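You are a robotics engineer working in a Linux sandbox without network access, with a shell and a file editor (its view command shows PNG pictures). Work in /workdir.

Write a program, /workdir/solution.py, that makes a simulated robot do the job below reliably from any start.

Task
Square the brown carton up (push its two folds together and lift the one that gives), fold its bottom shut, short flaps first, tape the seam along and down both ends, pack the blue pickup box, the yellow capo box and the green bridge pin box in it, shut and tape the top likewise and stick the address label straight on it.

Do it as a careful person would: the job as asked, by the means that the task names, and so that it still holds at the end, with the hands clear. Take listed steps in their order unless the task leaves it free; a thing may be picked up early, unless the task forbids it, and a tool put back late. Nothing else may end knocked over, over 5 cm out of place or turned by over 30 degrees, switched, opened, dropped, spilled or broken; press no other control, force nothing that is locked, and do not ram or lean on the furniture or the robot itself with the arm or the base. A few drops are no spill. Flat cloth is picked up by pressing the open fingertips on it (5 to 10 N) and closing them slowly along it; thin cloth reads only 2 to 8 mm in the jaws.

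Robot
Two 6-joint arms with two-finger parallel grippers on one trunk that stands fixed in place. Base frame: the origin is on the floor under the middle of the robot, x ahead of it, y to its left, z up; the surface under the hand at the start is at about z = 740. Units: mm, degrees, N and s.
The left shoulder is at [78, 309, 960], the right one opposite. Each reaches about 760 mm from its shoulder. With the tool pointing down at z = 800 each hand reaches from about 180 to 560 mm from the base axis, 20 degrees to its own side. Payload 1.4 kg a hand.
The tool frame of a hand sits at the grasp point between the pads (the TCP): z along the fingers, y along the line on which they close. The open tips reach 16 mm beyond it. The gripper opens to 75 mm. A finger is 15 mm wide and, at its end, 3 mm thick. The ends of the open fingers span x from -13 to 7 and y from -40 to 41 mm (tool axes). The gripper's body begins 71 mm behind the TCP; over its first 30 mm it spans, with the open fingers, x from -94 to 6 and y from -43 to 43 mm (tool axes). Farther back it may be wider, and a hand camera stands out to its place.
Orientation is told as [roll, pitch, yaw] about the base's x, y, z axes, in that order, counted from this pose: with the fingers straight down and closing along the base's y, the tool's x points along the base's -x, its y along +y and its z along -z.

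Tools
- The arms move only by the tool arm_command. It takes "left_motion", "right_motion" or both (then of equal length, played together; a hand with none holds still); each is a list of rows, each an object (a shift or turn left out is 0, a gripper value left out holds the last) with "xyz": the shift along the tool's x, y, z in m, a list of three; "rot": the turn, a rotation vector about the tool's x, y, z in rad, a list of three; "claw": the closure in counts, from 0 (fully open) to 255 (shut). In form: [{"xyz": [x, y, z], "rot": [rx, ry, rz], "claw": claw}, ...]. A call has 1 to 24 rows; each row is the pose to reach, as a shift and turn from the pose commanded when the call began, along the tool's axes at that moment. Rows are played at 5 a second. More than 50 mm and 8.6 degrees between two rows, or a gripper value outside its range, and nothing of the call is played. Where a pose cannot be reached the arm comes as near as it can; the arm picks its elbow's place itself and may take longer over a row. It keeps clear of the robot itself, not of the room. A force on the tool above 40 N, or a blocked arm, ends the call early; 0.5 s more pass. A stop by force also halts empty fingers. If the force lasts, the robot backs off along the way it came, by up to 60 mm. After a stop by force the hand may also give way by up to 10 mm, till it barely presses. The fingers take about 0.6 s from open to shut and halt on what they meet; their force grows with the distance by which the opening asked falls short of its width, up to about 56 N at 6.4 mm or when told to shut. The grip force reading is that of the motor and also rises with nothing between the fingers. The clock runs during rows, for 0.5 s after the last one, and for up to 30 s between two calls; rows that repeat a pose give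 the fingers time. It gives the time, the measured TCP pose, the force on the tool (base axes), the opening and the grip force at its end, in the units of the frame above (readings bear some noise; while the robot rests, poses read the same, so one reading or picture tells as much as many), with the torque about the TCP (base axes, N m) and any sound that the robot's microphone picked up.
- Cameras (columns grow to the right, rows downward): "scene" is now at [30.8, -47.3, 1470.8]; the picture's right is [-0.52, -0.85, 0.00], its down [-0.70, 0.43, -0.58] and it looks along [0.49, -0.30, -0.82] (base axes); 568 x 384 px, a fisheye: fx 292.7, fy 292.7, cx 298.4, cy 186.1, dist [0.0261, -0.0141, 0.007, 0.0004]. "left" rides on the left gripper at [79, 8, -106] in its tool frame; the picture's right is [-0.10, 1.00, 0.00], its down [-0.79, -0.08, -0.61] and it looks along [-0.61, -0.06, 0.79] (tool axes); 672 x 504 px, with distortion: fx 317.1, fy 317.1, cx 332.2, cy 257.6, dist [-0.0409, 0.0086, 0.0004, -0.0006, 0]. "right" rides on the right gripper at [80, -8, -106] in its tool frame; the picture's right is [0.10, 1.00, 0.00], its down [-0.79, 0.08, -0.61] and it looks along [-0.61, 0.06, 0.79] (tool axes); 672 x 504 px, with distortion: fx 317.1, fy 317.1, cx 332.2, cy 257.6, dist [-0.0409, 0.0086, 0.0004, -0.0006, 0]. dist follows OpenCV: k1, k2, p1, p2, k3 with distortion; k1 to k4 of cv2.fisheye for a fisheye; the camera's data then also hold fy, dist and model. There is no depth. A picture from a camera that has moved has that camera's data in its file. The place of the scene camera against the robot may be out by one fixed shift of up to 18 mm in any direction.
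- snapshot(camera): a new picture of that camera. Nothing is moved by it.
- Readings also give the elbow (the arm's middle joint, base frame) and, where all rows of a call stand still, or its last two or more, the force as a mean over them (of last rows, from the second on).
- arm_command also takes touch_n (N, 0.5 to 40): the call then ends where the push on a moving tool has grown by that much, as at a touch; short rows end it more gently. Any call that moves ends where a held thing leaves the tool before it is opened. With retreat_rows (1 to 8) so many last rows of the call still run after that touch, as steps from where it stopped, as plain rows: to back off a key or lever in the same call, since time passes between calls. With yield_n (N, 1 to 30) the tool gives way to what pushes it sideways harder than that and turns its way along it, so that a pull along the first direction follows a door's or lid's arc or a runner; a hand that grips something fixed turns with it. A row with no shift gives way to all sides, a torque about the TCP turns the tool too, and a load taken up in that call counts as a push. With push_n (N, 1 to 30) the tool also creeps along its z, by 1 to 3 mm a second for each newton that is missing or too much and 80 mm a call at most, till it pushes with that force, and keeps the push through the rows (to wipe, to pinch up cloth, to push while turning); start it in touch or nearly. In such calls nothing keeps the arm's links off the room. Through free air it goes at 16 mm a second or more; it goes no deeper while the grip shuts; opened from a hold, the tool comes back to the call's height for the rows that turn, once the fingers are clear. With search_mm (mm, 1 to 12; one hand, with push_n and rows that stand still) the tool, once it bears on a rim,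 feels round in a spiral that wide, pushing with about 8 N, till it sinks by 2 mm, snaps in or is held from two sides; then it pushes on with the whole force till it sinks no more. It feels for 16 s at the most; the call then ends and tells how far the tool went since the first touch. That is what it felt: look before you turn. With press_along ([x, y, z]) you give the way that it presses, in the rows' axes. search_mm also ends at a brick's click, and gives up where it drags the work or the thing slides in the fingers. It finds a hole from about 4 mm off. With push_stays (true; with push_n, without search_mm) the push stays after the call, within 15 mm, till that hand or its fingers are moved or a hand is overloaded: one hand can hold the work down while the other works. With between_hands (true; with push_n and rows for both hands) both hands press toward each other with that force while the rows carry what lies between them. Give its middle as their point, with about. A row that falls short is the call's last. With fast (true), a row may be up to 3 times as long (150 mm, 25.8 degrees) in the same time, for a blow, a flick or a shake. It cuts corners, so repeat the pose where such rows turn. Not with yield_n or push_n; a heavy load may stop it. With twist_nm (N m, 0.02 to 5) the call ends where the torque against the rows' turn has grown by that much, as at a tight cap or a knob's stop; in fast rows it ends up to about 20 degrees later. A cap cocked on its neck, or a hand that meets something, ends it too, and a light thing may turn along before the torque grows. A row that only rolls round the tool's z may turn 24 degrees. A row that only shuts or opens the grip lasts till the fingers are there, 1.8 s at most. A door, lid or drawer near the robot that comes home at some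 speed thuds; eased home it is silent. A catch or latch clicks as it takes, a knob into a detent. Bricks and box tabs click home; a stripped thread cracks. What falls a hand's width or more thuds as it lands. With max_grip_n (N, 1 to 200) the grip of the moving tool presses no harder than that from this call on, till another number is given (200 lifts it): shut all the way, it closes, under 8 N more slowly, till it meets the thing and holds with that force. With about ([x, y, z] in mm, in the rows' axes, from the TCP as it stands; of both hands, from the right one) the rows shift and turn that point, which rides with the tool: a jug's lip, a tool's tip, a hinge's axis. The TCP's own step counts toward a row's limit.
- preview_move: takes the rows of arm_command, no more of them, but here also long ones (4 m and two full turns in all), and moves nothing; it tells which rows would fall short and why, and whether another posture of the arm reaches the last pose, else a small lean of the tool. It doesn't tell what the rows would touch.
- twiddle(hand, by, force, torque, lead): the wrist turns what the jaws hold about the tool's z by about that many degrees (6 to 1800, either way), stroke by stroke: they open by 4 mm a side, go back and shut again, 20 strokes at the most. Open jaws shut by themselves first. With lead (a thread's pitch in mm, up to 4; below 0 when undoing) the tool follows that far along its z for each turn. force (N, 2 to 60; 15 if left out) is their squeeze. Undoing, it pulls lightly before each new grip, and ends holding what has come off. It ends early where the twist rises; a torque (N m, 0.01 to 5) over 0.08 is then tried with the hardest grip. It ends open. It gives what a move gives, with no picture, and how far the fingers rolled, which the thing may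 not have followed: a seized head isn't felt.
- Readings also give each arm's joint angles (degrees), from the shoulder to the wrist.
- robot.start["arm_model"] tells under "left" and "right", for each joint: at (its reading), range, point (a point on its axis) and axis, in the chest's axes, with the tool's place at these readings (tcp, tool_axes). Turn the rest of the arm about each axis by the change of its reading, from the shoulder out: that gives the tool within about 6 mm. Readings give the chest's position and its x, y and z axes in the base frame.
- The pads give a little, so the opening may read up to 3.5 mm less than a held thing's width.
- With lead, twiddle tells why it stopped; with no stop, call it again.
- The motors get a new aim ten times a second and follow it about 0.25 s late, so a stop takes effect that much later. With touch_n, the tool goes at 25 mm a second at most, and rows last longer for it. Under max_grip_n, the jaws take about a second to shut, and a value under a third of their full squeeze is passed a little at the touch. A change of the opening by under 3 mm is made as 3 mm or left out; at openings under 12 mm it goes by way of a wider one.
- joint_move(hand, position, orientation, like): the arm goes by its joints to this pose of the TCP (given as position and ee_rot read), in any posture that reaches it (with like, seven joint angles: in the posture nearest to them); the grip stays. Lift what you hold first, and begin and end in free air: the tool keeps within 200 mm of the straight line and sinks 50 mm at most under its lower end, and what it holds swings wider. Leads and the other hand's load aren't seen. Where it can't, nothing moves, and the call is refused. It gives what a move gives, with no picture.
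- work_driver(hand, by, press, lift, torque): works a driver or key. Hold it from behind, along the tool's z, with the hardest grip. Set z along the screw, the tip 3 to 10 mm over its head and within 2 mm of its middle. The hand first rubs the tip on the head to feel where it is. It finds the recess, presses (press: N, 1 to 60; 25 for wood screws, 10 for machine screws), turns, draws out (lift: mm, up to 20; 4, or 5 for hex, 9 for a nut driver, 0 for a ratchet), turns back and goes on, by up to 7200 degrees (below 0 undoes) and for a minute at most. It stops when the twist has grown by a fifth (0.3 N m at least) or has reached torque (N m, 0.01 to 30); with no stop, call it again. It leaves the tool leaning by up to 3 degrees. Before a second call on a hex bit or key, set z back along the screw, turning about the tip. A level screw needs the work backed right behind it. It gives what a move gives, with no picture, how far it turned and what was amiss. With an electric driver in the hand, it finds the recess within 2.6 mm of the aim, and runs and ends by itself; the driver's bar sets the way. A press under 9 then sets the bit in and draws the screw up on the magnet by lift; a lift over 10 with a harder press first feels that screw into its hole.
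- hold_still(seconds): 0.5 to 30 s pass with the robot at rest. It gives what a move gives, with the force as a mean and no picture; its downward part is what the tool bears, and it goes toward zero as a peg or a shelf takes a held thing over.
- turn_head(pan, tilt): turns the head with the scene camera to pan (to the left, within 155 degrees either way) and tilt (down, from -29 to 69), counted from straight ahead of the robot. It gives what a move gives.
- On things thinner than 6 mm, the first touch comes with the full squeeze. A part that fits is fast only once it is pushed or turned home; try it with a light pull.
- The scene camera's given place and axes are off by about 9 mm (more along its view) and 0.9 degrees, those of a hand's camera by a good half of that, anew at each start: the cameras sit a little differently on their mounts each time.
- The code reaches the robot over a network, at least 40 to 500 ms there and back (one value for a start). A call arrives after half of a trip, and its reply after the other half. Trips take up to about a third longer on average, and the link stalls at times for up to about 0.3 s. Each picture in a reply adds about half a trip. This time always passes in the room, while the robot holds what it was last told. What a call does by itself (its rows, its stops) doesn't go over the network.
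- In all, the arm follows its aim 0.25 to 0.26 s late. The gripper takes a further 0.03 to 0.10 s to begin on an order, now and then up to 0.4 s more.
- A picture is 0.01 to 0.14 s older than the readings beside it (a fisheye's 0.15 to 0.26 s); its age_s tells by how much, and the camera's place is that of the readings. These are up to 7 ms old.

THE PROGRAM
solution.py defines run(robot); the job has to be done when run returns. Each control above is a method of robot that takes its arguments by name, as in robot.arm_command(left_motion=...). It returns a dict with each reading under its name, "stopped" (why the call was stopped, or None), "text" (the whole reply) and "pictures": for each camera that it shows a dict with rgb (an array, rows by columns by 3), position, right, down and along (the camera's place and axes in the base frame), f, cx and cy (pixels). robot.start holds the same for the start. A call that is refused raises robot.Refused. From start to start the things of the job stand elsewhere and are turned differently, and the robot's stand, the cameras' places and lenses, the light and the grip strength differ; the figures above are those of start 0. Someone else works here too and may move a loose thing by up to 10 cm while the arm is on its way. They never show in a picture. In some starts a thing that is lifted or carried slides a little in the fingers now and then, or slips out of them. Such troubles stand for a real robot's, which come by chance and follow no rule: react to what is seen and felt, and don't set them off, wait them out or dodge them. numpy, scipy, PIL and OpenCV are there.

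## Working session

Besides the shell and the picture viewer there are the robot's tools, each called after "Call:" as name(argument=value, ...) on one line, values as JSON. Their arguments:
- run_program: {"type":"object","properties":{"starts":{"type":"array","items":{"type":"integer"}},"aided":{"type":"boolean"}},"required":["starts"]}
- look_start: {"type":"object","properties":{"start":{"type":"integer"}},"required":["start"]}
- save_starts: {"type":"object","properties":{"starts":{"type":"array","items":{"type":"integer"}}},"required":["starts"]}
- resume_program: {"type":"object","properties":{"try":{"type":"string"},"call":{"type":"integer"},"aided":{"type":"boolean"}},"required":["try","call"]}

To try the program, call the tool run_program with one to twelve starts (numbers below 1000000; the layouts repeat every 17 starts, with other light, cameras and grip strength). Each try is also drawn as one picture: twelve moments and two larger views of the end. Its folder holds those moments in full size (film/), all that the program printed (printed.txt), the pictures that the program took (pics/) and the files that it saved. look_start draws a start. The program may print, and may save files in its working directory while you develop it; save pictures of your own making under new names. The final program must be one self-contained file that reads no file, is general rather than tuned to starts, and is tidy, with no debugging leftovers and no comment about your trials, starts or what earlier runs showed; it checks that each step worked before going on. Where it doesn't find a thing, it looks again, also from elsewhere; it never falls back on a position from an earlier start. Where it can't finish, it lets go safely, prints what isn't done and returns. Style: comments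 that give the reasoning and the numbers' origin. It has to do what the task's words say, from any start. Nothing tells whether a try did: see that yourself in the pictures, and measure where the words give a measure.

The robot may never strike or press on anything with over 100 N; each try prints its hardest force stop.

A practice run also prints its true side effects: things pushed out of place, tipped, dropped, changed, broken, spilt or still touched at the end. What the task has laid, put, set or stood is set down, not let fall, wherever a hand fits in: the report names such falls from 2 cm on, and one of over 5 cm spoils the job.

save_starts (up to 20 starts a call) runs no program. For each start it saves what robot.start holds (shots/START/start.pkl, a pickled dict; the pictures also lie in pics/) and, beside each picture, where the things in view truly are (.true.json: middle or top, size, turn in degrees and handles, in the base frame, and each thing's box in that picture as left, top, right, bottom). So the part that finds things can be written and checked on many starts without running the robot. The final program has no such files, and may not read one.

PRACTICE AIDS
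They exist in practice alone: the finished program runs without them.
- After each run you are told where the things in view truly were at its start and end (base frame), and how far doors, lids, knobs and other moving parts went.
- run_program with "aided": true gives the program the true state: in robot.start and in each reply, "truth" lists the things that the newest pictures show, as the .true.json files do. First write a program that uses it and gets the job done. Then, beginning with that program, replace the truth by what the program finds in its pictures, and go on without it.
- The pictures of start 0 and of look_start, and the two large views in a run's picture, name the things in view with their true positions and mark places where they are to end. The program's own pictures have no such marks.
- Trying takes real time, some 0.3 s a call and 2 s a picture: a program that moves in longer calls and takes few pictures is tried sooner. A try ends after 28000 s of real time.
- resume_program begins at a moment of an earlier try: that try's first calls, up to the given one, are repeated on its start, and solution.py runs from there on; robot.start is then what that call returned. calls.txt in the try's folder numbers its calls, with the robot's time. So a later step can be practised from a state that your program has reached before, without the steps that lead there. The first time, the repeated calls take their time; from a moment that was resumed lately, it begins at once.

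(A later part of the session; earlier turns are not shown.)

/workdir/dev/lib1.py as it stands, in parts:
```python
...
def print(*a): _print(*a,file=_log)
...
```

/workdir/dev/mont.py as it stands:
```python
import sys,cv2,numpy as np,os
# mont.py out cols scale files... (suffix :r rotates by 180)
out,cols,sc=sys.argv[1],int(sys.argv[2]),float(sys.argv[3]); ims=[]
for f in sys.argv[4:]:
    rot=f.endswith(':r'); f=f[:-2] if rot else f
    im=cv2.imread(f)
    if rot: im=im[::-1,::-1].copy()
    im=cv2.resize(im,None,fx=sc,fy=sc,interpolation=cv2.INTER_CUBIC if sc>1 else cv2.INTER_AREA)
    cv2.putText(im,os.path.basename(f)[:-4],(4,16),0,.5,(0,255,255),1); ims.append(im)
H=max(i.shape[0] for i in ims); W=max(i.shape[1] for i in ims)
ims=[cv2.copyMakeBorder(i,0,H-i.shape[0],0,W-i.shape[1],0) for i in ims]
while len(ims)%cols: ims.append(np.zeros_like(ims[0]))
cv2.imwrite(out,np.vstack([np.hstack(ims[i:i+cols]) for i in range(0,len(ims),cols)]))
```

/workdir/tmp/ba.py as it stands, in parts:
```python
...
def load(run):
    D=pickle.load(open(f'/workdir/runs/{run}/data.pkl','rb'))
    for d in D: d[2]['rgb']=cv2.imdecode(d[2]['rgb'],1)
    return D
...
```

```bash
cd /workdir && cat src/f_carton.py
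```

```text
# ------------------------------------------------------ work on the carton

# Where the carton stands for each kind of work: the ys and yaws for Bench.spot. Elsewhere a wrist comes
# to its limit, or an arm too near the other one.
FOR_SHORT_FLAPS = (-180, -165, -130), (-88, -88, -86)
FOR_LONG_FLAPS = (-260, -240, -210), (-90, -88, -84)
FOR_PACKING = (-225, -225, -215), (-82, -82, -82)
FOR_TAPE = (-215, -215, -215), (-70, -60, -54)
SLANTS = (22, 15, 8, 0, -8)


def pinching(arm, flap, end, slant, along, depth, back=0):
    """The pose at which a hand holds a long flap: coming from its own side, slanted to the flap's edge."""
    inward, u = -end * flap.R[:, 1], flap.R[:, 0] * arm.side * np.sign(flap.R[1, 0])
    return Pose(flap.p - (along + 10 * back) * u + (depth - FLAP / 2 - back * (depth + 22)) * inward,
                axes(cosd(slant) * u + sind(slant) * inward, cosd(slant) * inward - sind(slant) * u))


def by_corner(arm, carton, side, angle, force, back, slant):
    """The pose at which a hand holds an upper long flap by its corner, and presses down 64 mm inside the wall."""
    end, wall = carton.upper_end, carton.wall(side)
    pose = pinching(arm, carton.flap(side, end, angle), end, slant, LONG / 2 - 14 + 42 * back, 12)
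    return pose.pushing(-force * Z, pose.p + (64 - (pose.p - wall.p) @ wall.R[:, 2]) * wall.R[:, 2])


def off_place(carton, goal):
    """How far the carton is from the goal, in mm; a degree counts as three."""
    return max(np.linalg.norm((carton.middle - goal.middle)[:2]), 3 * abs(yaw_of(carton.R) - yaw_of(goal.R)))


class Folder(Bench):
    """The steps that square, turn and fold the carton."""

    @property
    def weight(self):
        """Of the carton with what is in it (N)."""
        return 1.0 + 1.3 * len(self.packed)

    def square_up(self, higher):
        """Pushes the folds together, lifts the right one, and bends it far over: a crease gives back 50 degrees.

        The flat carton lies 2 degrees off dead centre, which leaves the push a lever of 3 mm. Half a millimetre
        of that is lost for each one by which a finger misses the hinge in the middle of a fold's thickness.
        So both hands lean, and poke the hinges with one corner of a fingertip, while the fingers' heel on the
        table sets its height. As the right fold opens, its layers make a notch in which that corner stays.
        """
        body, left, right = self.body, self.left, self.right
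        level = rot_z(yaw_of(self.carton.R))
        u, flat = level[:, 0], self.carton.square < 4.5
        start, deeper = (2, 0) if flat else (min(self.carton.square, 80), 7)    # once open, it yields to any push

        def at(angle):
            """The carton on its way up; it is pushed to the right to make room for the left hand."""
            return Carton(np.r_[self.carton.p[:2], TABLE + CARD] + np.interp(angle, (88, 92), (0, 85)) * u, level, angle)

        def jaws(roll, R):
            """The opening of the right jaws that brings the upper fingertip to the height of the hinge."""
            return flat * ((CARD + WIDE * sind(2) + higher) / (sind(roll) * R[2, 2]) - 6)

        def hold(angle, force, y, roll, R):
            out, up = (np.interp(angle, (70, 88), span) for span in ((0, 4), (0, 25)))
            spot = at(angle).at(-LONG / 2 - out, y, up)
            down = np.interp(angle, (55, 70), (7, 0)) * (force > 0)     # planted on the table, it stands firm
            return poking(spot, u, R @ rpy(-np.interp(angle, (88, 92), (roll, 57)), 0, 0)).pushing(force * u - down * Z, spot)

        def lead(angle, force, y, roll, R):
            spot = at(angle).at(LONG / 2 + WIDE * cosd(angle) + deeper, y, WIDE * sind(angle) - deeper)
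            along = unit(at(angle).at(-LONG / 2, y) - spot) - np.interp(angle, (100, 150), (0, 1)) * Z
            down = np.interp(angle, (2, 4, 20, 50), (2.5, 0, 0, 2)) * (force > 0)
            tilt = rpy(np.interp(angle, (20, 60), (roll if flat else 18, 3)), 0, 0)
            spot = spot - force * u     # between them, the links give a millimetre for each newton
            return poking(spot, -u, R @ tilt, jaws(roll, R)).pushing(force * unit(along) - down * Z, spot)

        near, best = {a: self.around(at(a)) for a in (2, 46, 88, 92, 135)}, {}
        for arm, pose, stages in ((left, hold, ((46, 20, 88), (92, 6, 92))), (right, lead, ((46, 8, 46), (88, 5, 88), (92, 5, 92), (135, 8, 135)))):
            shape, options = self.shape(arm, 9 * (arm is right)), []
            # Yawed outward and pitched forward, a fingertip leads with its near corner, which is the lower one.
            for y, roll, pitch, yaw in itertools.product((best[left][0],) if best else (0, -25, 25, -42, 42),
                                                         (28, 33, 38, 43), (0, 8, 16, 24), (8, 18, 28, 38)):
                way = (y, roll, level @ rot_z(90 - arm.side * yaw) @ rot_y(-pitch))
                stations = [(pose(start, 0, *way).shifted(8 * arm.side * u + 25 * Z), near[2]), (pose(start, 20, *way), near[2])]
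                stations += [(pose(angle, force, *way), near[state]) for angle, force, state in stages]
                options.append((abs(y) / 300 + pitch / 100 + yaw / 150 + abs(roll - 40) / 50, shape, stations, way))
            best[arm] = best_of(options, f"push the {arm.name} fold")

        def both(angle, force):
            return {left: hold(angle, force, *best[left]), right: lead(angle, force, *best[right])}

        def beside(up):
            return {arm: pose.shifted((5 + deeper) * arm.side * u + up * Z) for arm, pose in both(start, 0).items()}

        def push(*steps):
            """Goes through (angle, force) steps, each but the first with the number of rows that it takes.

            Tells by how much the hands have come nearer to each other than they were meant to.
            """
            rows = [both(*row) for a, b in zip(steps, steps[1:]) for row in np.linspace(a[:2], b[:2], b[2] + 1)[1:]]
            body.play({arm: [row[arm] for row in rows] for arm in body.arms})
            ahead = sum((arm.goal.p - arm.pose.p) @ u * arm.side for arm in body.arms)
            DEV.note('   ', steps[-1], 'ahead', round(ahead, 1), *[I(arm.pose.p - arm.goal.p) for arm in body.arms], right.width)  #dev
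            if ahead > 35:
                raise Trouble("a finger has slipped off its fold")
            return ahead

        self.approach(lambda: beside(25), {left: 0, right: jaws(*best[right][1:])})
        self.expected = at(92).folded(85)
        body.move(beside(4), speed=30)
        body.settle(left, right, within=2)
        body.move({left: beside(-2)[left].pushing(-5 * Z), right: beside(-2)[right].pushing(-2 * Z * flat)}, speed=15)
        DEV.note('    landed', *[(arm.pose.p - arm.goal.p - 2 * Z).round(1) for arm in body.arms], right.width)  #dev
        if flat:
            most = min(22, *(10 * MOST_LEAD / arm.lead(pose) for arm, pose in both(2, 10).items()))     # what the softer arm can give
            push((2, 1), (2, 9, 6), (2, 9, 2))
            shut = push((2, 9), (4, 10, 3), (11, 11, 5), (11, 11, 1))
            DEV.opening(self, push, most)  #dev
            push((11, 11), (13, most, 6), (14, most, 4), (22, 14, 4))
            if push((22, 14), (36, 10, 5), (36, 10, 2)) < shut - 8:     # open so far, it is 16 mm shorter
                push((36, 10), (4, 8, 10), (2, 0, 4))
                raise Trouble("the carton does not open")
            push((36, 10), (54, 6, 6), (88, 3, 12), (88, 3, 2))
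        else:
            push((start, 1), (start, np.interp(start, (10, 50), (11, 5)), 5), (max(start, 54), 5, 14), (88, 3, 12), (88, 3, 2))
        body.settle(left, within=6)     # on the table, the fingertip would jam as it pushes on
        DEV.peek(self, 88)  #dev
        push((88, 3), (92, 3, 9), (120, 4, 10), (133, 4, 7), (133, 5, 3))
        DEV.peek(self, 137)  #dev
        push((133, 5), (129, 3, 4), (92, 0, 10))
        body.move({left: left.goal.shifted(-25 * u + 15 * Z), right: right.goal.shifted(40 * u + 10 * Z)}, speed=60)

    # ---------------------------------------------------------------- turning

    def slide(self, goal):
        """Moves the carton over the table between the fingertips, low down, where they don't skew it."""
        body, sense = self.body, np.sign(turn_of(goal.R @ self.carton.R.T)[2])
        way = self.carton.way_to(goal, 12)
        near = [(carton, self.around(carton)) for carton in way[::4]]

        def press(arm, carton, gap, lean, aside, follow, spin):
            wall = carton.wall(arm.name)
            spot = wall.at(z=-CARD / 2) + wall.R[:, :2] @ (-np.round(wall.R[2, :2]) * (wall.half[:2] - 32))
            spot = spot + 32 * sense * arm.side * np.cross(Z, carton.R[:, 0])       # off the middle, to turn it
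            u = rot_z(aside) @ (follow * carton.R[:, 0] + (1 - follow) * way[6].R[:, 0])
            return touching(spot, wall.R[:, 2], leaning(-arm.side * u, lean, np.cross(u, Z)) @ rot_z(spin)).shifted(-gap * wall.R[:, 2])

        hows = {}
        for arm in body.arms:
            shape = self.shape(arm, 0)
            hows[arm] = best_of([(abs(how[0] - 32) / 60 + abs(how[1]) / 100 + (1 - how[2]) / 10 + abs(how[3]) / 200, shape,
                                  [(press(arm, carton, 0, *how), around) for carton, around in near] +
                                  [(press(arm, carton, 15, *how), around) for carton, around in (near[0], near[-1])], how)
                                 for how in itertools.product((26, 32, 40, 50, 62), (0, 15, -15, 30, -30, -45), (1, 0.5, 0), (0, 45, -45))],
                                "slide the carton")
        self.approach(lambda: {arm: press(arm, self.carton, 15, *how) for arm, how in hows.items()}, dict.fromkeys(hows, 0))
        self.expected = goal = self.carton.set_down(goal.middle, goal.R)
        way = self.carton.way_to(goal, 8 + int(off_place(self.carton, goal) / 12))
        body.move({arm: press(arm, way[0], -5, *how) for arm, how in hows.items()}, speed=30)
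        body.play({arm: [press(arm, carton, -5, *how).pushing(1.5 * self.weight * carton.wall(arm.name).R[:, 2])
                         for carton in way[:1] * 2 + way + way[-1:]] for arm, how in hows.items()})
        body.move({arm: press(arm, goal, 15, *how) for arm, how in hows.items()}, speed=40)

    def stand_up(self, may_slide):
        """Takes the lying carton by the upper flap of its bottom, and rolls it over onto its top flaps.

        The flap's crease would not bear the carton, so its far edge stays on the table all the way. Where
        the hand can't get at the flap, the carton is only slid to a better place.
        """
        body, arm, key = self.body, self.left, ("back", -1)
        goal = self.spot(self.carton.placed(0, 0, 0, BOTTOM_UP), *FOR_SHORT_FLAPS)
        bends = np.interp(range(25), (0, 16, 24), (25, 25, 0))      # the hand leads by what the crease gives

        def grasp(carton, bend, back, slant, along):
            flap, u = carton.flap(*key, -bend), carton.R[:, 0]
            inward = flap.R[:, 1]
            return Pose(flap.p + along * u + (18 - FLAP / 2 - 40 * back) * inward - back * 10 * u,
                        axes(cosd(slant) * u + sind(slant) * inward, inward))

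        def entry(carton, back, *how):
            return Pose(grasp(carton, -carton.flaps[key], back, *how).p, grasp(carton, bends[0], back, *how).R)

        options, shape, things = [], self.shape(arm, 30), self.things()
        places = [self.carton.placed(goal.middle[0] + dx, goal.middle[1] + dy, yaw)
                  for dx in (-25, 0, 25) for dy in (-20, 15) for yaw in (-108, -98, -88)] if may_slide else []
        for first in [self.carton] + places:
            way = first.way_to(goal, 6)
            near = [self.around(carton, [key]) for carton in way]
            cost = off_place(first, self.carton) / 2000 + 0.3 * (first is not self.carton)
            cost += np.linalg.norm((first.middle - goal.middle)[:2]) / 400
            cost += max(0, 10 - min(room_between(carton.blocks(), things) for carton in way)) / 8
            for how in itertools.product((22, 30, 40, 50), (0, -20, -40)):
                stations = [(entry(first, back, *how), near[0]) for back in (1, 0)] + [(grasp(goal, 0, 1, *how), near[-1])]
                stations += [(grasp(carton, bend, 0, *how), around) for carton, bend, around in zip(way, bends[::4], near)]
                options.append((cost + abs(how[1] + 20) / 150 + abs(how[0] - 30) / 60, shape, stations, (first, *how)))
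        while True:
            first, *how = best_of(options, "stand the carton up")
            if first is self.carton:
                break
            try:
                return self.slide(first)
            except Unreachable:
                options = [option for option in options if option[-1][0] is not first]
        self.approach(lambda: {arm: entry(self.carton, 1, *how)}, {arm: 40})
        body.move({arm: entry(self.carton, 0, *how)}, speed=50)
        body.move({arm: grasp(self.carton, bends[0], 0, *how)}, speed=30, widths={arm: 0})
        self.seize(arm, "flap", 1.2, 6)
        self.expected = goal = self.carton.set_down(goal.middle, goal.R)
        body.play({arm: [grasp(carton, bend, 0, *how).pushing(0.6 * Z) for carton, bend in zip(self.carton.way_to(goal, 24), bends)]})
        body.move({arm: [grasp(goal, 0, 0, *how)] * 3})
        body.grip({arm: 24})
        body.move({arm: grasp(goal, 0, 1, *how)}, speed=60)

    def tip_over(self, toward):
        """Turns the carton a quarter about its length, on the shortest way toward the given roll.

        The fingertips squeeze its ends 6 cm off its middle of mass, on the side that is to come up, so it
        swings round by its own weight as they lift it.
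        """
        body, force = self.body, 5.0
        roll = self.carton.roll + (90 if (toward - self.carton.roll) % 360 == 90 else -90)
        goal = self.spot(self.carton.placed(0, 0, 0, toward), *(FOR_PACKING if self.taped else FOR_SHORT_FLAPS))
        yaw = yaw_of(goal.R) if roll % 180 else (yaw_of(goal.R) + yaw_of(self.carton.R)) / 2
        goal = self.carton.placed(*goal.middle[:2], yaw, roll)
        pivot = goal.R[2, 1:] * [48, 60] - self.carton.R[2, 1:] * [32, 8]
        near = [(carton, self.around(carton)) for carton in self.carton.way_to(goal, 3)]

        def press(arm, carton, gap, lean, aside, spin):
            inward = -arm.side * carton.R[:, 0]
            spot = carton.middle + carton.R @ [arm.side * (LONG / 2 + CARD), *pivot]
            R = leaning(rot_z(aside) @ inward, lean, np.cross(carton.R[:, 0], Z)) @ rot_z(spin)
            return touching(spot, inward, R).shifted(-gap * inward)

        hows = {}
        for arm in body.arms:
            shape = self.shape(arm, 0)
            hows[arm] = best_of([(abs(how[0] - 45) / 60 + abs(abs(how[1]) - 15) / 100 + abs(how[2]) / 300, shape,
                                  [(press(arm, carton, 0, *how), around) for carton, around in near] +
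                                  [(press(arm, carton, 15, *how), around) for carton, around in (near[0], near[-1])], how)
                                 for how in itertools.product((32, 40, 50, 60), (0, 15, -15, 30, -30, -40, -50), (0, 30, -30))],
                                "turn the carton")
        self.approach(lambda: {arm: press(arm, self.carton, 15, *how) for arm, how in hows.items()}, dict.fromkeys(hows, 0))
        self.expected, first = goal, self.carton
        steps = [(first, 0, newtons) for newtons in np.linspace(0, force, 5)]
        steps += [(carton, lift, force) for carton, lift in zip(first.way_to(goal, 24), np.interp(range(25), (0, 8, 18, 24), (0, 8, 8, 0)))]
        steps += [(goal, -3, newtons) for newtons in np.linspace(force, 0, 6)]
        body.move({arm: press(arm, first, -2, *how) for arm, how in hows.items()}, speed=30)
        body.play({arm: [press(arm, carton, -2, *how).shifted(lift * Z).pushing(-newtons * arm.side * carton.R[:, 0] + 0.06 * lift * Z)
                         for carton, lift, newtons in steps] for arm, how in hows.items()})
        body.move({arm: press(arm, goal, 15, *how) for arm, how in hows.items()}, speed=40)

    # ---------------------------------------------------------------- folding

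    def drag(self, arm, grasp, goal):
        """Moves the carton to the goal by a flap. grasp gives the hand's pose for any place of the carton."""
        goal = self.carton.set_down(goal.middle, goal.R)
        if off_place(self.carton, goal) > 12:
            self.expected = goal
            lift = self.weight / 3 * Z      # lightened, it drags less on the soft arm
            self.body.move({arm: [grasp(carton).pushing(lift) for carton in self.carton.way_to(goal, 4)] + [grasp(goal)]}, speed=40, spin=15)
            self.body.settle(arm, within=4)
            self.carton = goal

    def fold_short(self, arm):
        """Folds the short flap on this arm's side, while the other hand holds the near long flap.

        As long as the carton is a mere tube, a push anywhere but right beside the held wall would shear it.
        """
        body, other, end, held = self.body, self.other(arm), self.carton.upper_end, self.carton.near_side
        key, shape, holder = (held, end), self.shape(arm, 0), self.shape(other, 30)
        goal = self.spot(self.carton, *FOR_SHORT_FLAPS)
        later = self.spot_for_long_flaps(self.carton) if arm is self.left else goal

        def grasp(carton, hold, back=0):
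            return pinching(other, carton.flap(*key), end, *hold, 18, back)

        def bent(carton, angle):
            return carton.folded(np.interp(angle, (0, 25), (carton.square, 89)), held).bent({(arm.name, end): angle})

        def on_flap(carton, angle, force, lean, pitch, spin):
            inward, near = -arm.side * carton.R[:, 0], -carton.wall(held).R[:, 2]
            flap, late = bent(carton, angle).flap(arm.name, end), np.interp(angle, (55, 100), (0, 1))
            lean = np.interp(angle, (100, 135), (lean, min(0.7 * lean, 25)))
            R = axes(np.tan(np.radians([lean, pitch])) @ [inward, -near] - Z, near) @ rot_z(-late * spin * arm.side)
            beside = max((35 if self.taped else 11) + np.tan(np.radians(pitch)) * (FLAP + 4 - 62 * cosd(angle)),
                         np.interp(angle + 12 * arm.side, (45, 100, 120, 150), (0, 90, 90, 65)))
            spot = flap.at(x=np.sign(flap.R[:, 0] @ near) * (WIDE / 2 - beside), y=end * (62 - FLAP / 2), z=-CARD / 2)
            return touching(spot, flap.R[:, 2], R).pushing(force * flap.R[:, 2], spot)

        def pushes(carton, holds):
            """The options for the pushing hand, with each of these (cost, hold) of the other one."""
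            angles = (-18, 15, 45, 70, 90, 115, 135, 147)
            ways = {how: [on_flap(carton, a, 5 * (a > 0), *how) for a in angles]
                    for how in itertools.product((5, 15, 25, 35, 44), (0, 4, 8, 12, 18, 24), (90, 70, 110))}
            for cost, hold in holds:
                near = [self.around(bent(carton, max(a, 0)), other=(self.shape(other, 3), grasp(carton, hold))) for a in angles]
                for how, way in ways.items():
                    yield cost + abs(how[0] - 15) / 80 + how[1] / 30 + abs(how[2] - 90) / 200, shape, list(zip(way, near)), (hold, how)

        def push(poses):
            body.play({arm: poses, other: [holding.pushing(-pose.force * [1, 1, 0], pose.p) for pose in poses]})
            DEV.watched(self, 'push', arm)  #dev

        places, holds = [(carton, self.around(carton, [key])) for carton in (self.carton, goal, later)], []
        for hold in itertools.product((22, 30, 38, 45, 55, 65, 72, 80, 90), (50, 70, 88, 97)):
            found = ease(holder, [(grasp(carton, hold, back), around) for carton, around in places for back in (0, 1)], 0)
            if found > 0:
                holds.append((0.6 * (1 - found) + abs(hold[0] - 45) / 100 + abs((70 if arm is self.right else 88) - hold[1]) / 60, hold))
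        hold, _ = best_of(pushes(goal, sorted(holds)[:5]), "fold a short flap")
        self.approach(lambda: {other: grasp(self.carton, hold, 1)}, {other: 34})
        body.move({other: grasp(self.carton, hold)}, speed=60)
        self.seize(other, "flap", 1.2, 6)
        self.drag(other, lambda carton: grasp(carton, hold), goal)
        holding, start = other.goal, self.carton.flaps[arm.name, end]
        _, how = best_of(pushes(self.carton, [(0, hold)]), "fold a short flap", -1)
        self.approach(lambda: {arm: on_flap(self.carton, start - 18, 0, *how)}, {arm: 0})
        carton, self.expected = self.carton, bent(self.carton, 85)
        push([on_flap(carton, a, np.interp(a - start, (0, 35), (1, 5.5)), *how) for a in np.arange(start - 14, 86, 4.5)])
        # The flap's corners catch on the rim unless the carton is square within 3 degrees. So the finger
        # lets up, which frees it of its friction, and rocks the carton through square as it comes down again.
        squaring = -unit(arm.side * carton.R[:, 2] + (1 if held == "front" else -1) * carton.R[:, 0])
        for bias in (0, 2, -2, 3):
            push([on_flap(carton, a, np.interp(a, (60, 85), (0.5, 4)), *how) for a in (80, 70, 62, 62, 70, 80, 88)])
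            push([on_flap(carton, a, 4, *how).pushing((bias + n) * squaring)
                  for a, n in zip(range(91, 120, 3), (1, 2, 2, 0, -2, -2, 0, 2, 1, 0))])
            DEV.note('      depth', round(arm.pose.p[2] - on_flap(carton, 90, 0, *how).p[2]))  #dev
            if arm.pose.p[2] < on_flap(carton, 106, 0, *how).p[2]:
                push([on_flap(carton, a, 5, *how) for a in (*range(120, 150, 5), 148, 148)])
                break
        push([on_flap(carton, a, np.interp(a, (80, 145), (0, 4)), *how) for a in (135, 120, 110, 100, 90, 80, 70)[bias != 0:]])
        body.move({arm: arm.goal.shifted(30 * Z)})
        self.carton = self.expected
        if arm is self.left:
            self.travel({arm: lookout(arm)}, exact=False)
            self.drag(other, lambda carton: grasp(carton, hold), later)
        body.grip({other: 30})
        body.move({other: grasp(self.carton, hold, 1)}, speed=60)

    def crease(self, side):
        """Squeezes a folded short flap against its wall, so that it stays down by itself.

        A crease keeps about half of its greatest bend. The jaws stand astride the wall, so the carton
        feels no push.
        """
        body, arm, end = self.body, self.right, self.carton.upper_end
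        key = (side, end)

        def astride(depth, gap, width, lean, across):
            wall = self.carton.wall(side)
            far, hinge = wall.R[:, 0] * np.sign(wall.R[0, 0]), self.carton.flap(*key, 0).at(y=-end * FLAP / 2)
            return tip_at(hinge + across * far - depth * Z + (width / 2 - CARD / 2 - gap) * wall.R[:, 2], leaning(far, lean, -far))

        shape, around = self.shape(arm, 52), self.around(without=[key])
        how = best_of([(how[0] / 100 + abs(how[1]) / 200, shape,
                        [(astride(depth, 5, 52, *how), around) for depth in (-50, 30)] + [(astride(30, 0, 10, *how), around)], how)
                       for how in itertools.product((0, 8, 16, 24), range(-30, 31, 10))], "crease a flap")
        self.approach(lambda: {arm: astride(-50, 6, 52, *how)}, {arm: 52})
        self.expected = self.carton.bent({key: 92})
        body.move({arm: [astride(depth, 6, 52, *how).pushing(-force * Z) for depth, force in ((-25, 0), (0, 7), (15, 7), (30, 6))]}, speed=35)
        DEV.watched(self, 'astride', arm)  #dev
        if arm.pose.p[2] > arm.goal.p[2] + 20:
            raise Trouble("the fingers don't get down astride the wall")
        for width, force in ((36, 4), (14, 3)):
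            body.move({arm: astride(30, 0, width, *how).pushing(-force * Z)}, speed=20, widths={arm: width})
        body.move({arm: astride(30, 6, 52, *how).pushing(-2 * Z)}, speed=40, widths={arm: 52})
        body.move({arm: astride(-40, 6, 52, *how)}, speed=60)

    def spot_for_long_flaps(self, carton, without=()):
        shape, bare = self.shape(self.left, 30), Obstacles([])

        def hardship(carton):
            return 1 - min(max(ease(shape, [(by_corner(self.left, carton, side, *step, slant), bare)
                                            for step in ((88, 8, 0), (52, 0, 1), (0, 0, 1))], -1) for slant in SLANTS)
                           for side in ("front", "back"))
        return self.spot(carton, *FOR_LONG_FLAPS, hardship, without)

    def fold_long(self, side):
        """Takes a long flap by its left corner and rolls it down. By the near one, it then drags the carton to be taped.

        The crease yields at 0.5 N m, which would tip the carton over. Pressed down with 8 N, 6 cm
        inside the wall, the carton stands firm, and the table takes all of the load.
        """
        body, arm, end = self.body, self.left, self.carton.upper_end
        key = (side, end)
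        goal = self.spot(self.carton, *FOR_TAPE) if side == self.carton.near_side else self.carton

        def grasp(carton, *how):
            return by_corner(arm, carton, side, *how)

        shape, before, after = self.shape(arm, 30), self.around(without=[key]), self.around(goal, [key])
        slant = best_of([(abs(slant - 22) / 120, shape,
                          [(grasp(self.carton, *step, slant), before) for step in ((None, 0, 1), (None, 0, 0), (35, 8, 0), (55, 8, 0))] +
                          [(grasp(self.carton, 88, 8, 0, slant), Obstacles([]))] + [(grasp(goal, 50, 0, back, slant), after) for back in (0, 1)],
                          slant) for slant in SLANTS], "hold a long flap")
        self.approach(lambda: {arm: grasp(self.carton, None, 0, 1, slant)}, {arm: 34})
        body.move({arm: grasp(self.carton, None, 0, 0, slant)}, speed=50)
        self.seize(arm, "flap", 1.2, 6)
        first = self.carton.flaps[key]
        self.carton = self.carton.bent({key: 48})
        body.play({arm: [grasp(self.carton, a, min(8, 1 + (a - first) / 4), 0, slant) for a in (*np.arange(first + 5, 87, 5), 88, 88, 88)]})
        DEV.watched(self, 'rolled', arm)  #dev
        body.play({arm: [grasp(self.carton, a, max(0, a - 54) / 4, 0, slant) for a in (*range(80, 54, -5), 52, 52)]})
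        if side == self.carton.near_side:
            self.drag(arm, lambda carton: grasp(carton, 52, 0, 0, slant), goal)
        body.grip({arm: 30})
        body.move({arm: grasp(self.carton, 50, 0, 1, slant)}, speed=60)
```

```bash
cd /workdir && cat > tmp/tr.py <<'E'
import sys,glob,pickle
run,name=sys.argv[1],sys.argv[2]; last=None
for f in sorted(glob.glob(f'/workdir/runs/{run}/q*.pkl')):
    d=pickle.load(open(f,'rb'))
    for t in d['truth'] or []:
        if t['name']==name:
            cur=([round(x) for x in t['centre']],round(t.get('yaw',0)),t.get('tilt'))
            if cur!=last: print(d['n'],cur); last=cur
E
python3 tmp/tr.py 095_start8 "address label" | head; awk '$1>=119 && $1<=142' runs/095_start8/trace.txt | cut -c1-200; sed -n '100,125p' runs/095_start8/log.txt | cut -c1-220;  python3 dev/mont.py tmp/m.png 3 0.7 runs/095_start3/v0440s.jpg runs/095_start3/v0455s.jpg runs/095_start3/v0456l.jpg runs/095_start3/v0457r.jpg runs/095_start3/v0475s.jpg runs/095_start3/v0477r.jpg
```

```text
3 ([569, 25, 815], -92, 0)
120 ([413, 144, 763], 31, 4)
504 ([409, 148, 755], 35, 6)
119 r tip [294 -353 1037] err [-1 1 0] 0d want [0 0 0] F [0 0 0] w0 |
123 r tip [90 -560 934] err [23 11 9] 14d want [0 0 0] F [0 0 1] w0 |
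124 r tip [90 -560 934] err [0 2 0] 1d want [0 0 0] F [0 0 0] w0 |
125 l tip [285 -102 901] err [1 1 1] 0d want [0 0 0] F [0 -1 0] w40 |
128 l tip [285 -103 898] err [1 1 0] 0d want [0 0 0] F [0 -1 0] w40 |
129 l tip [321 -123 896] err [1 1 2] 0d want [0 0 0] F [1 -2 0] w40 |
130 l tip [326 -124 917] err [1 -2 11] 4d want [0 0 0] F [0 -1 -2] w3 |
131 l tip [326 -124 917] err [1 -2 11] 4d want [0 0 0] F [0 -1 -2] w3 |
132 l tip [494 -186 967] err [-2 3 21] 2d want [0 0 1] F [0 0 0] w3 |
133 l tip [494 -186 967] err [3 1 15] 2d want [0 0 1] F [0 -1 -1] w3 |
134 l tip [494 -186 967] err [4 1 13] 2d want [0 0 0] F [0 -1 -1] w3 |
135 l tip [494 -186 967] err [4 2 6] 1d want [0 0 0] F [0 -1 -1] w25 |
136 l tip [493 -176 1007] err [2 1 -4] 0d want [0 0 0] F [0 0 0] w25 |
137 l tip [292 116 1073] err [0 1 -2] 0d want [0 0 0] F [0 -1 0] w25 |
138 r tip [294 -353 1037] err [-11 -24 -11] 14d want [0 0 0] F [1 0 -1] w0 |
139 r tip [294 -353 1037] err [-2 1 0] 0d want [0 0 0] F [0 0 0] w0 |
dry spot 0.15 [393 -215 865] y-63 r90 sq90 
dry gun spot (array([ 0., -0.,  0.]), np.float64(0.0)) 0.0
== 122 stand the carton up #2 (273 s)
dry spot 0.44 [417 -191 865] y-88 r270 sq88 
choose stand the carton up 1.0 [22, -20] 
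route right 0.0 26 [13 13] 
route left 0.0 23 [13 13] 
recheck 0.71 [-0.1 -0.6  0.5]
   127 close [419 -150 819] y-104 r0 sq87 BB-3 LB4 | err [0 0 0] [0 0 0] sq1 
seize flap 2.6 50.6
route left 0.0 12 [13 13] 
route right 0.0 26 [13 13] 
carton 0.91 [ 422.1 -177.7  866.8] 270
box blue pickup box [100.  52.  36.] [257.1   1.5 151.9   1.7] 0.9
box yellow capo box [95. 48. 28.] [428.8  66.6  35.9  -1.3] 0.74
box yellow capo box (95, 48, 28) [428.7  66.6  35.9  -1.2] 0.75
box yellow capo box (95, 28, 48) [423.8  72.5  36.1   0.1] 0.61
box yellow capo box (48, 28, 95) [405.5  60.7  40.9   0.5] 0.47
box green bridge pin box [70. 42. 26.] [413.   -3.9 166.   -0.1] 0.76
gun [ 368.5 -627.     7.8    2.5] 0.87
label [ 568.7  -97.6 -134.8    0.8] 0.29
   142 watch [422 -178 867] y-86 r270 sq79 BB-4 LB10 | err [1 1 1] [0 0 1] sq0 TRUE LB0
dry spot 0.01 [417 -236 865] y-88 r90 sq90 
dry spot 0.15 [393 -215 865] y-63 r90 sq90 
dry gun spot (array([-0., -0.,  0.]), np.float64(0.0)) 0.0
== 142 fold the right bottom flap #1 (306 s)
```

View /workdir/tmp/m.png

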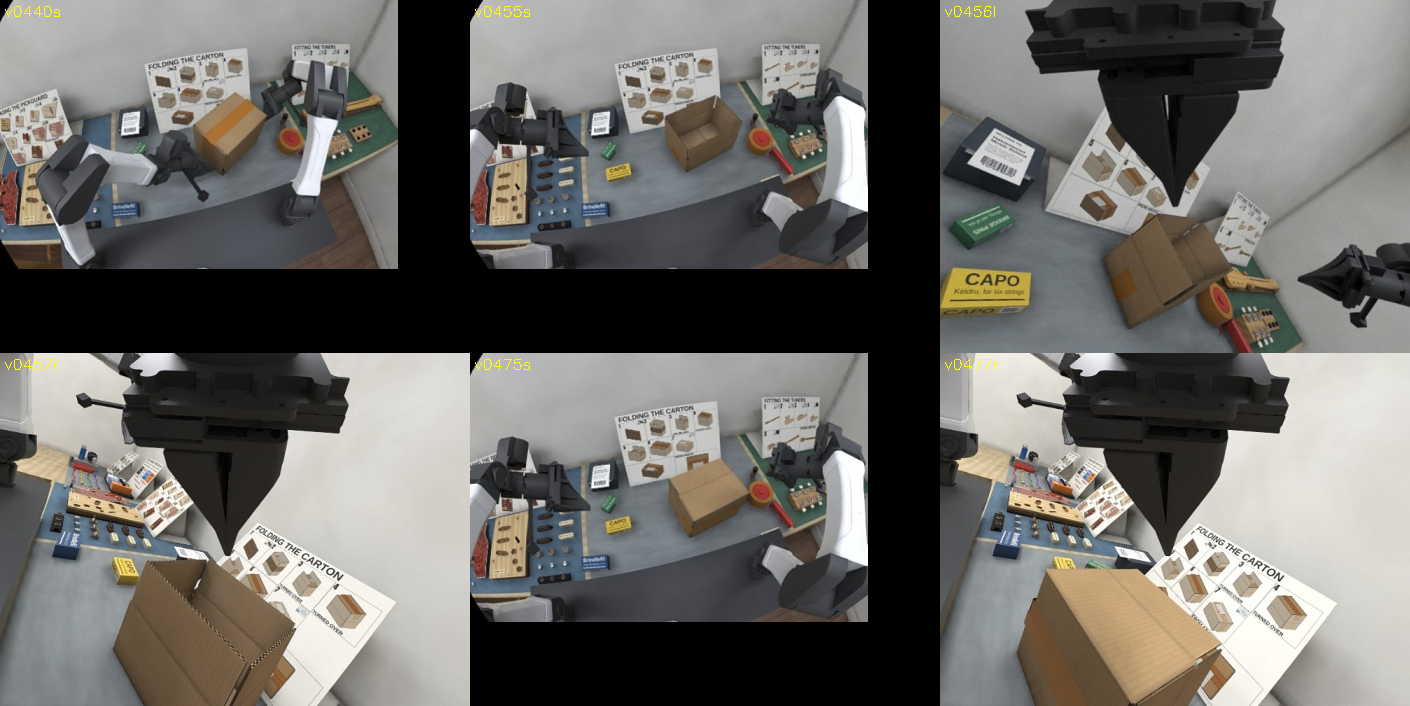

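```bash
cd /workdir && awk '$1>=100 && $1<=119' runs/095_start8/trace.txt | cut -c1-200; sed -n '70,100p' runs/095_start8/log.txt | cut -c1-220; ls runs/095_start8/v01[01]*; python3 dev/mont.py tmp/m.png 3 0.7 runs/095_start8/v010[5-9]*.jpg runs/095_start8/v012[0-2]*.jpg; grep -n "watch.*sq" runs/095_start8/log.txt | sed -n '11,14p' | cut -c1-150
```

```text
101 r tip [90 -560 934] err [23 11 9] 14d want [0 0 0] F [0 0 0] w13 |
102 r tip [90 -560 934] err [-1 0 0] 0d want [0 0 0] F [0 0 0] w13 |
103 l tip [332 -198 778] err [-2 1 4] 0d want [0 0 0] F [1 -1 -1] w0 |
104 r tip [311 -467 775] err [2 -1 1] 0d want [0 0 0] F [0 0 -1] w0 |
108 l tip [330 -199 780] err [1 1 3] 0d want [0 0 0] F [0 -1 -1] w0 | r tip [309 -469 778] err [3 -2 -1] 1d want [0 0 0] F [0 0 -1] w0 |
109 l tip [330 -199 780] err [1 1 3] 0d want [0 0 0] F [0 -1 -1] w0 | r tip [309 -469 778] err [3 -2 -1] 1d want [0 0 0] F [0 0 -1] w0 |
110 l tip [330 -199 780] err [1 0 4] 0d want [0 0 0] F [1 -2 -2] w0 | r tip [309 -469 778] err [-2 0 0] 0d want [0 0 0] F [0 0 0] w0 |
111 l tip [330 -199 780] err [0 -1 0] 0d want [0 0 0] F [0 1 1] w0 | r tip [309 -469 778] err [-1 2 -1] 0d want [0 0 0] F [0 -1 1] w0 |
112 r tip [309 -469 778] err [0 -2 1] 0d want [0 0 0] F [0 1 -1] w0 |
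113 r tip [309 -469 778] err [1 0 1] 0d want [0 0 0] F [0 0 0] w0 |
114 l tip [333 -218 776] err [0 1 -1] 1d want [0 0 0] F [0 0 0] w0 | r tip [306 -449 775] err [0 -1 -1] 0d want [0 0 0] F [0 0 0] w0 |
115 l tip [489 -43 776] err [-31 -36 -2] 3d want [0 -1 0] F [0 -1 1] w0 | r tip [395 -256 775] err [-23 -38 -1] 2d want [0 1 0] F [1 2 0] w0 |
116 l tip [489 -43 776] err [-4 -3 -3] 1d want [0 -1 0] F [0 -1 1] w0 | r tip [395 -256 775] err [-10 -1 -1] 2d want [0 1 0] F [2 2 0] w0 |
117 l tip [492 -23 776] err [-6 -11 -4] 2d want [0 0 0] F [0 3 2] w0 | r tip [392 -275 775] err [1 -2 1] 1d want [0 0 0] F [0 1 0] w0 |
118 l tip [292 116 1073] err [1 0 0] 0d want [0 0 0] F [0 -1 0] w0 |
119 r tip [294 -353 1037] err [-1 1 0] 0d want [0 0 0] F [0 0 0] w0 |
   100 watch [322 -335 819] y-81 r0 sq87  | err [1 0 1] [0 0 0] sq-0 
dry spot 0.01 [417 -236 865] y-88 r90 sq90 
dry spot 0.65 [393 -245 865] y-63 r90 sq90 
dry gun spot (array([0., 0., 0.]), np.float64(0.0)) 0.0
== 100 stand the carton up #1 (240 s)
dry spot 1.27 [417 -131 865] y-88 r270 sq87 
choose stand the carton up 1.0 [30, -20] 
choose slide the carton -1.02 [32, 30, 1, 45] station 1/6 room 53 q[49 54 73 20 84 37] gap -10 to 26 [446 -160 819] by [-80 -33 -62 0]
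choose stand the carton up 1.0 [30, -20] 
choose slide the carton 0.95 [40, 30, 1, 45] 
choose slide the carton 1.0 [40, 0, 0.5, 0] 
route right 0.0 26 [13 13] 
route left 0.0 13 [13 13] 
route right 0.0 20 [13. 12.] 
recheck 0.82 [-1.9 -0.4  2.5]
   107 close [320 -335 822] y-81 r0 sq88 BB-6 BT-3 LT-5 | err [-1 0 3] [0 0 0] sq1 TRUE BB0 LT0
route left 0.0 11 [ 1. 13.] 
route right 0.0 12 [13 13] 
carton 0.85 [ 419.4 -149.2  818.1] 0
box blue pickup box [100.  52.  36.] [264.3  -1.1 149.2   0.8] 0.93
box yellow capo box [95. 48. 28.] [430.7  66.7  36.1  -3.7] 0.69
box yellow capo box (95, 48, 28) [430.8  66.7  36.1  -3.8] 0.69
box yellow capo box (95, 28, 48) [424.   72.6  36.2  -0.3] 0.6
box yellow capo box (48, 28, 95) [411.6  58.4  11.7   1.2] 0.48
box green bridge pin box [70. 42. 26.] None 0.0
box green bridge pin box (70, 42, 26) [413.   -3.7 166.3  -0.2] 0.85
gun [ 368.1 -625.5    8.3    2. ] 0.82
label [ 558.1  347.7 -126.1   -0.9] 0.52
   122 watch [419 -149 818] y-104 r0 sq88 BB-5 | err [0 0 0] [0 0 0] sq1 TRUE BB0
dry spot 0.01 [417 -236 865] y-88 r90 sq90 
dry spot 0.15 [393 -215 865] y-63 r90 sq90 
runs/095_start8/v0100r.jpg
runs/095_start8/v0105s.jpg
runs/095_start8/v0106l.jpg
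runs/095_start8/v0107r.jpg
260:   280 watch [389 -213 867] y-63 r270 sq88 FB42 RB89 BB43 LB89 | err [2 0 0] [0 0 0] sq0 
311:   364 watch [386 -213 867] y-63 r270 sq88 FB79 RB88 BB89 LB93 | err [2 1 1] [0 0 0] sq0 TRUE FB90
327:   370 watch [386 -214 867] y-63 r270 sq88 FB90 RB90 BB90 LB90 | err [2 0 1] [0 0 0] sq0 
355:   392 watch [288 -268 868] y-75 r270 sq92 FB90 RB90 BB90 LB90 | err [2 2 75] [46 -174 0] sq4 
```

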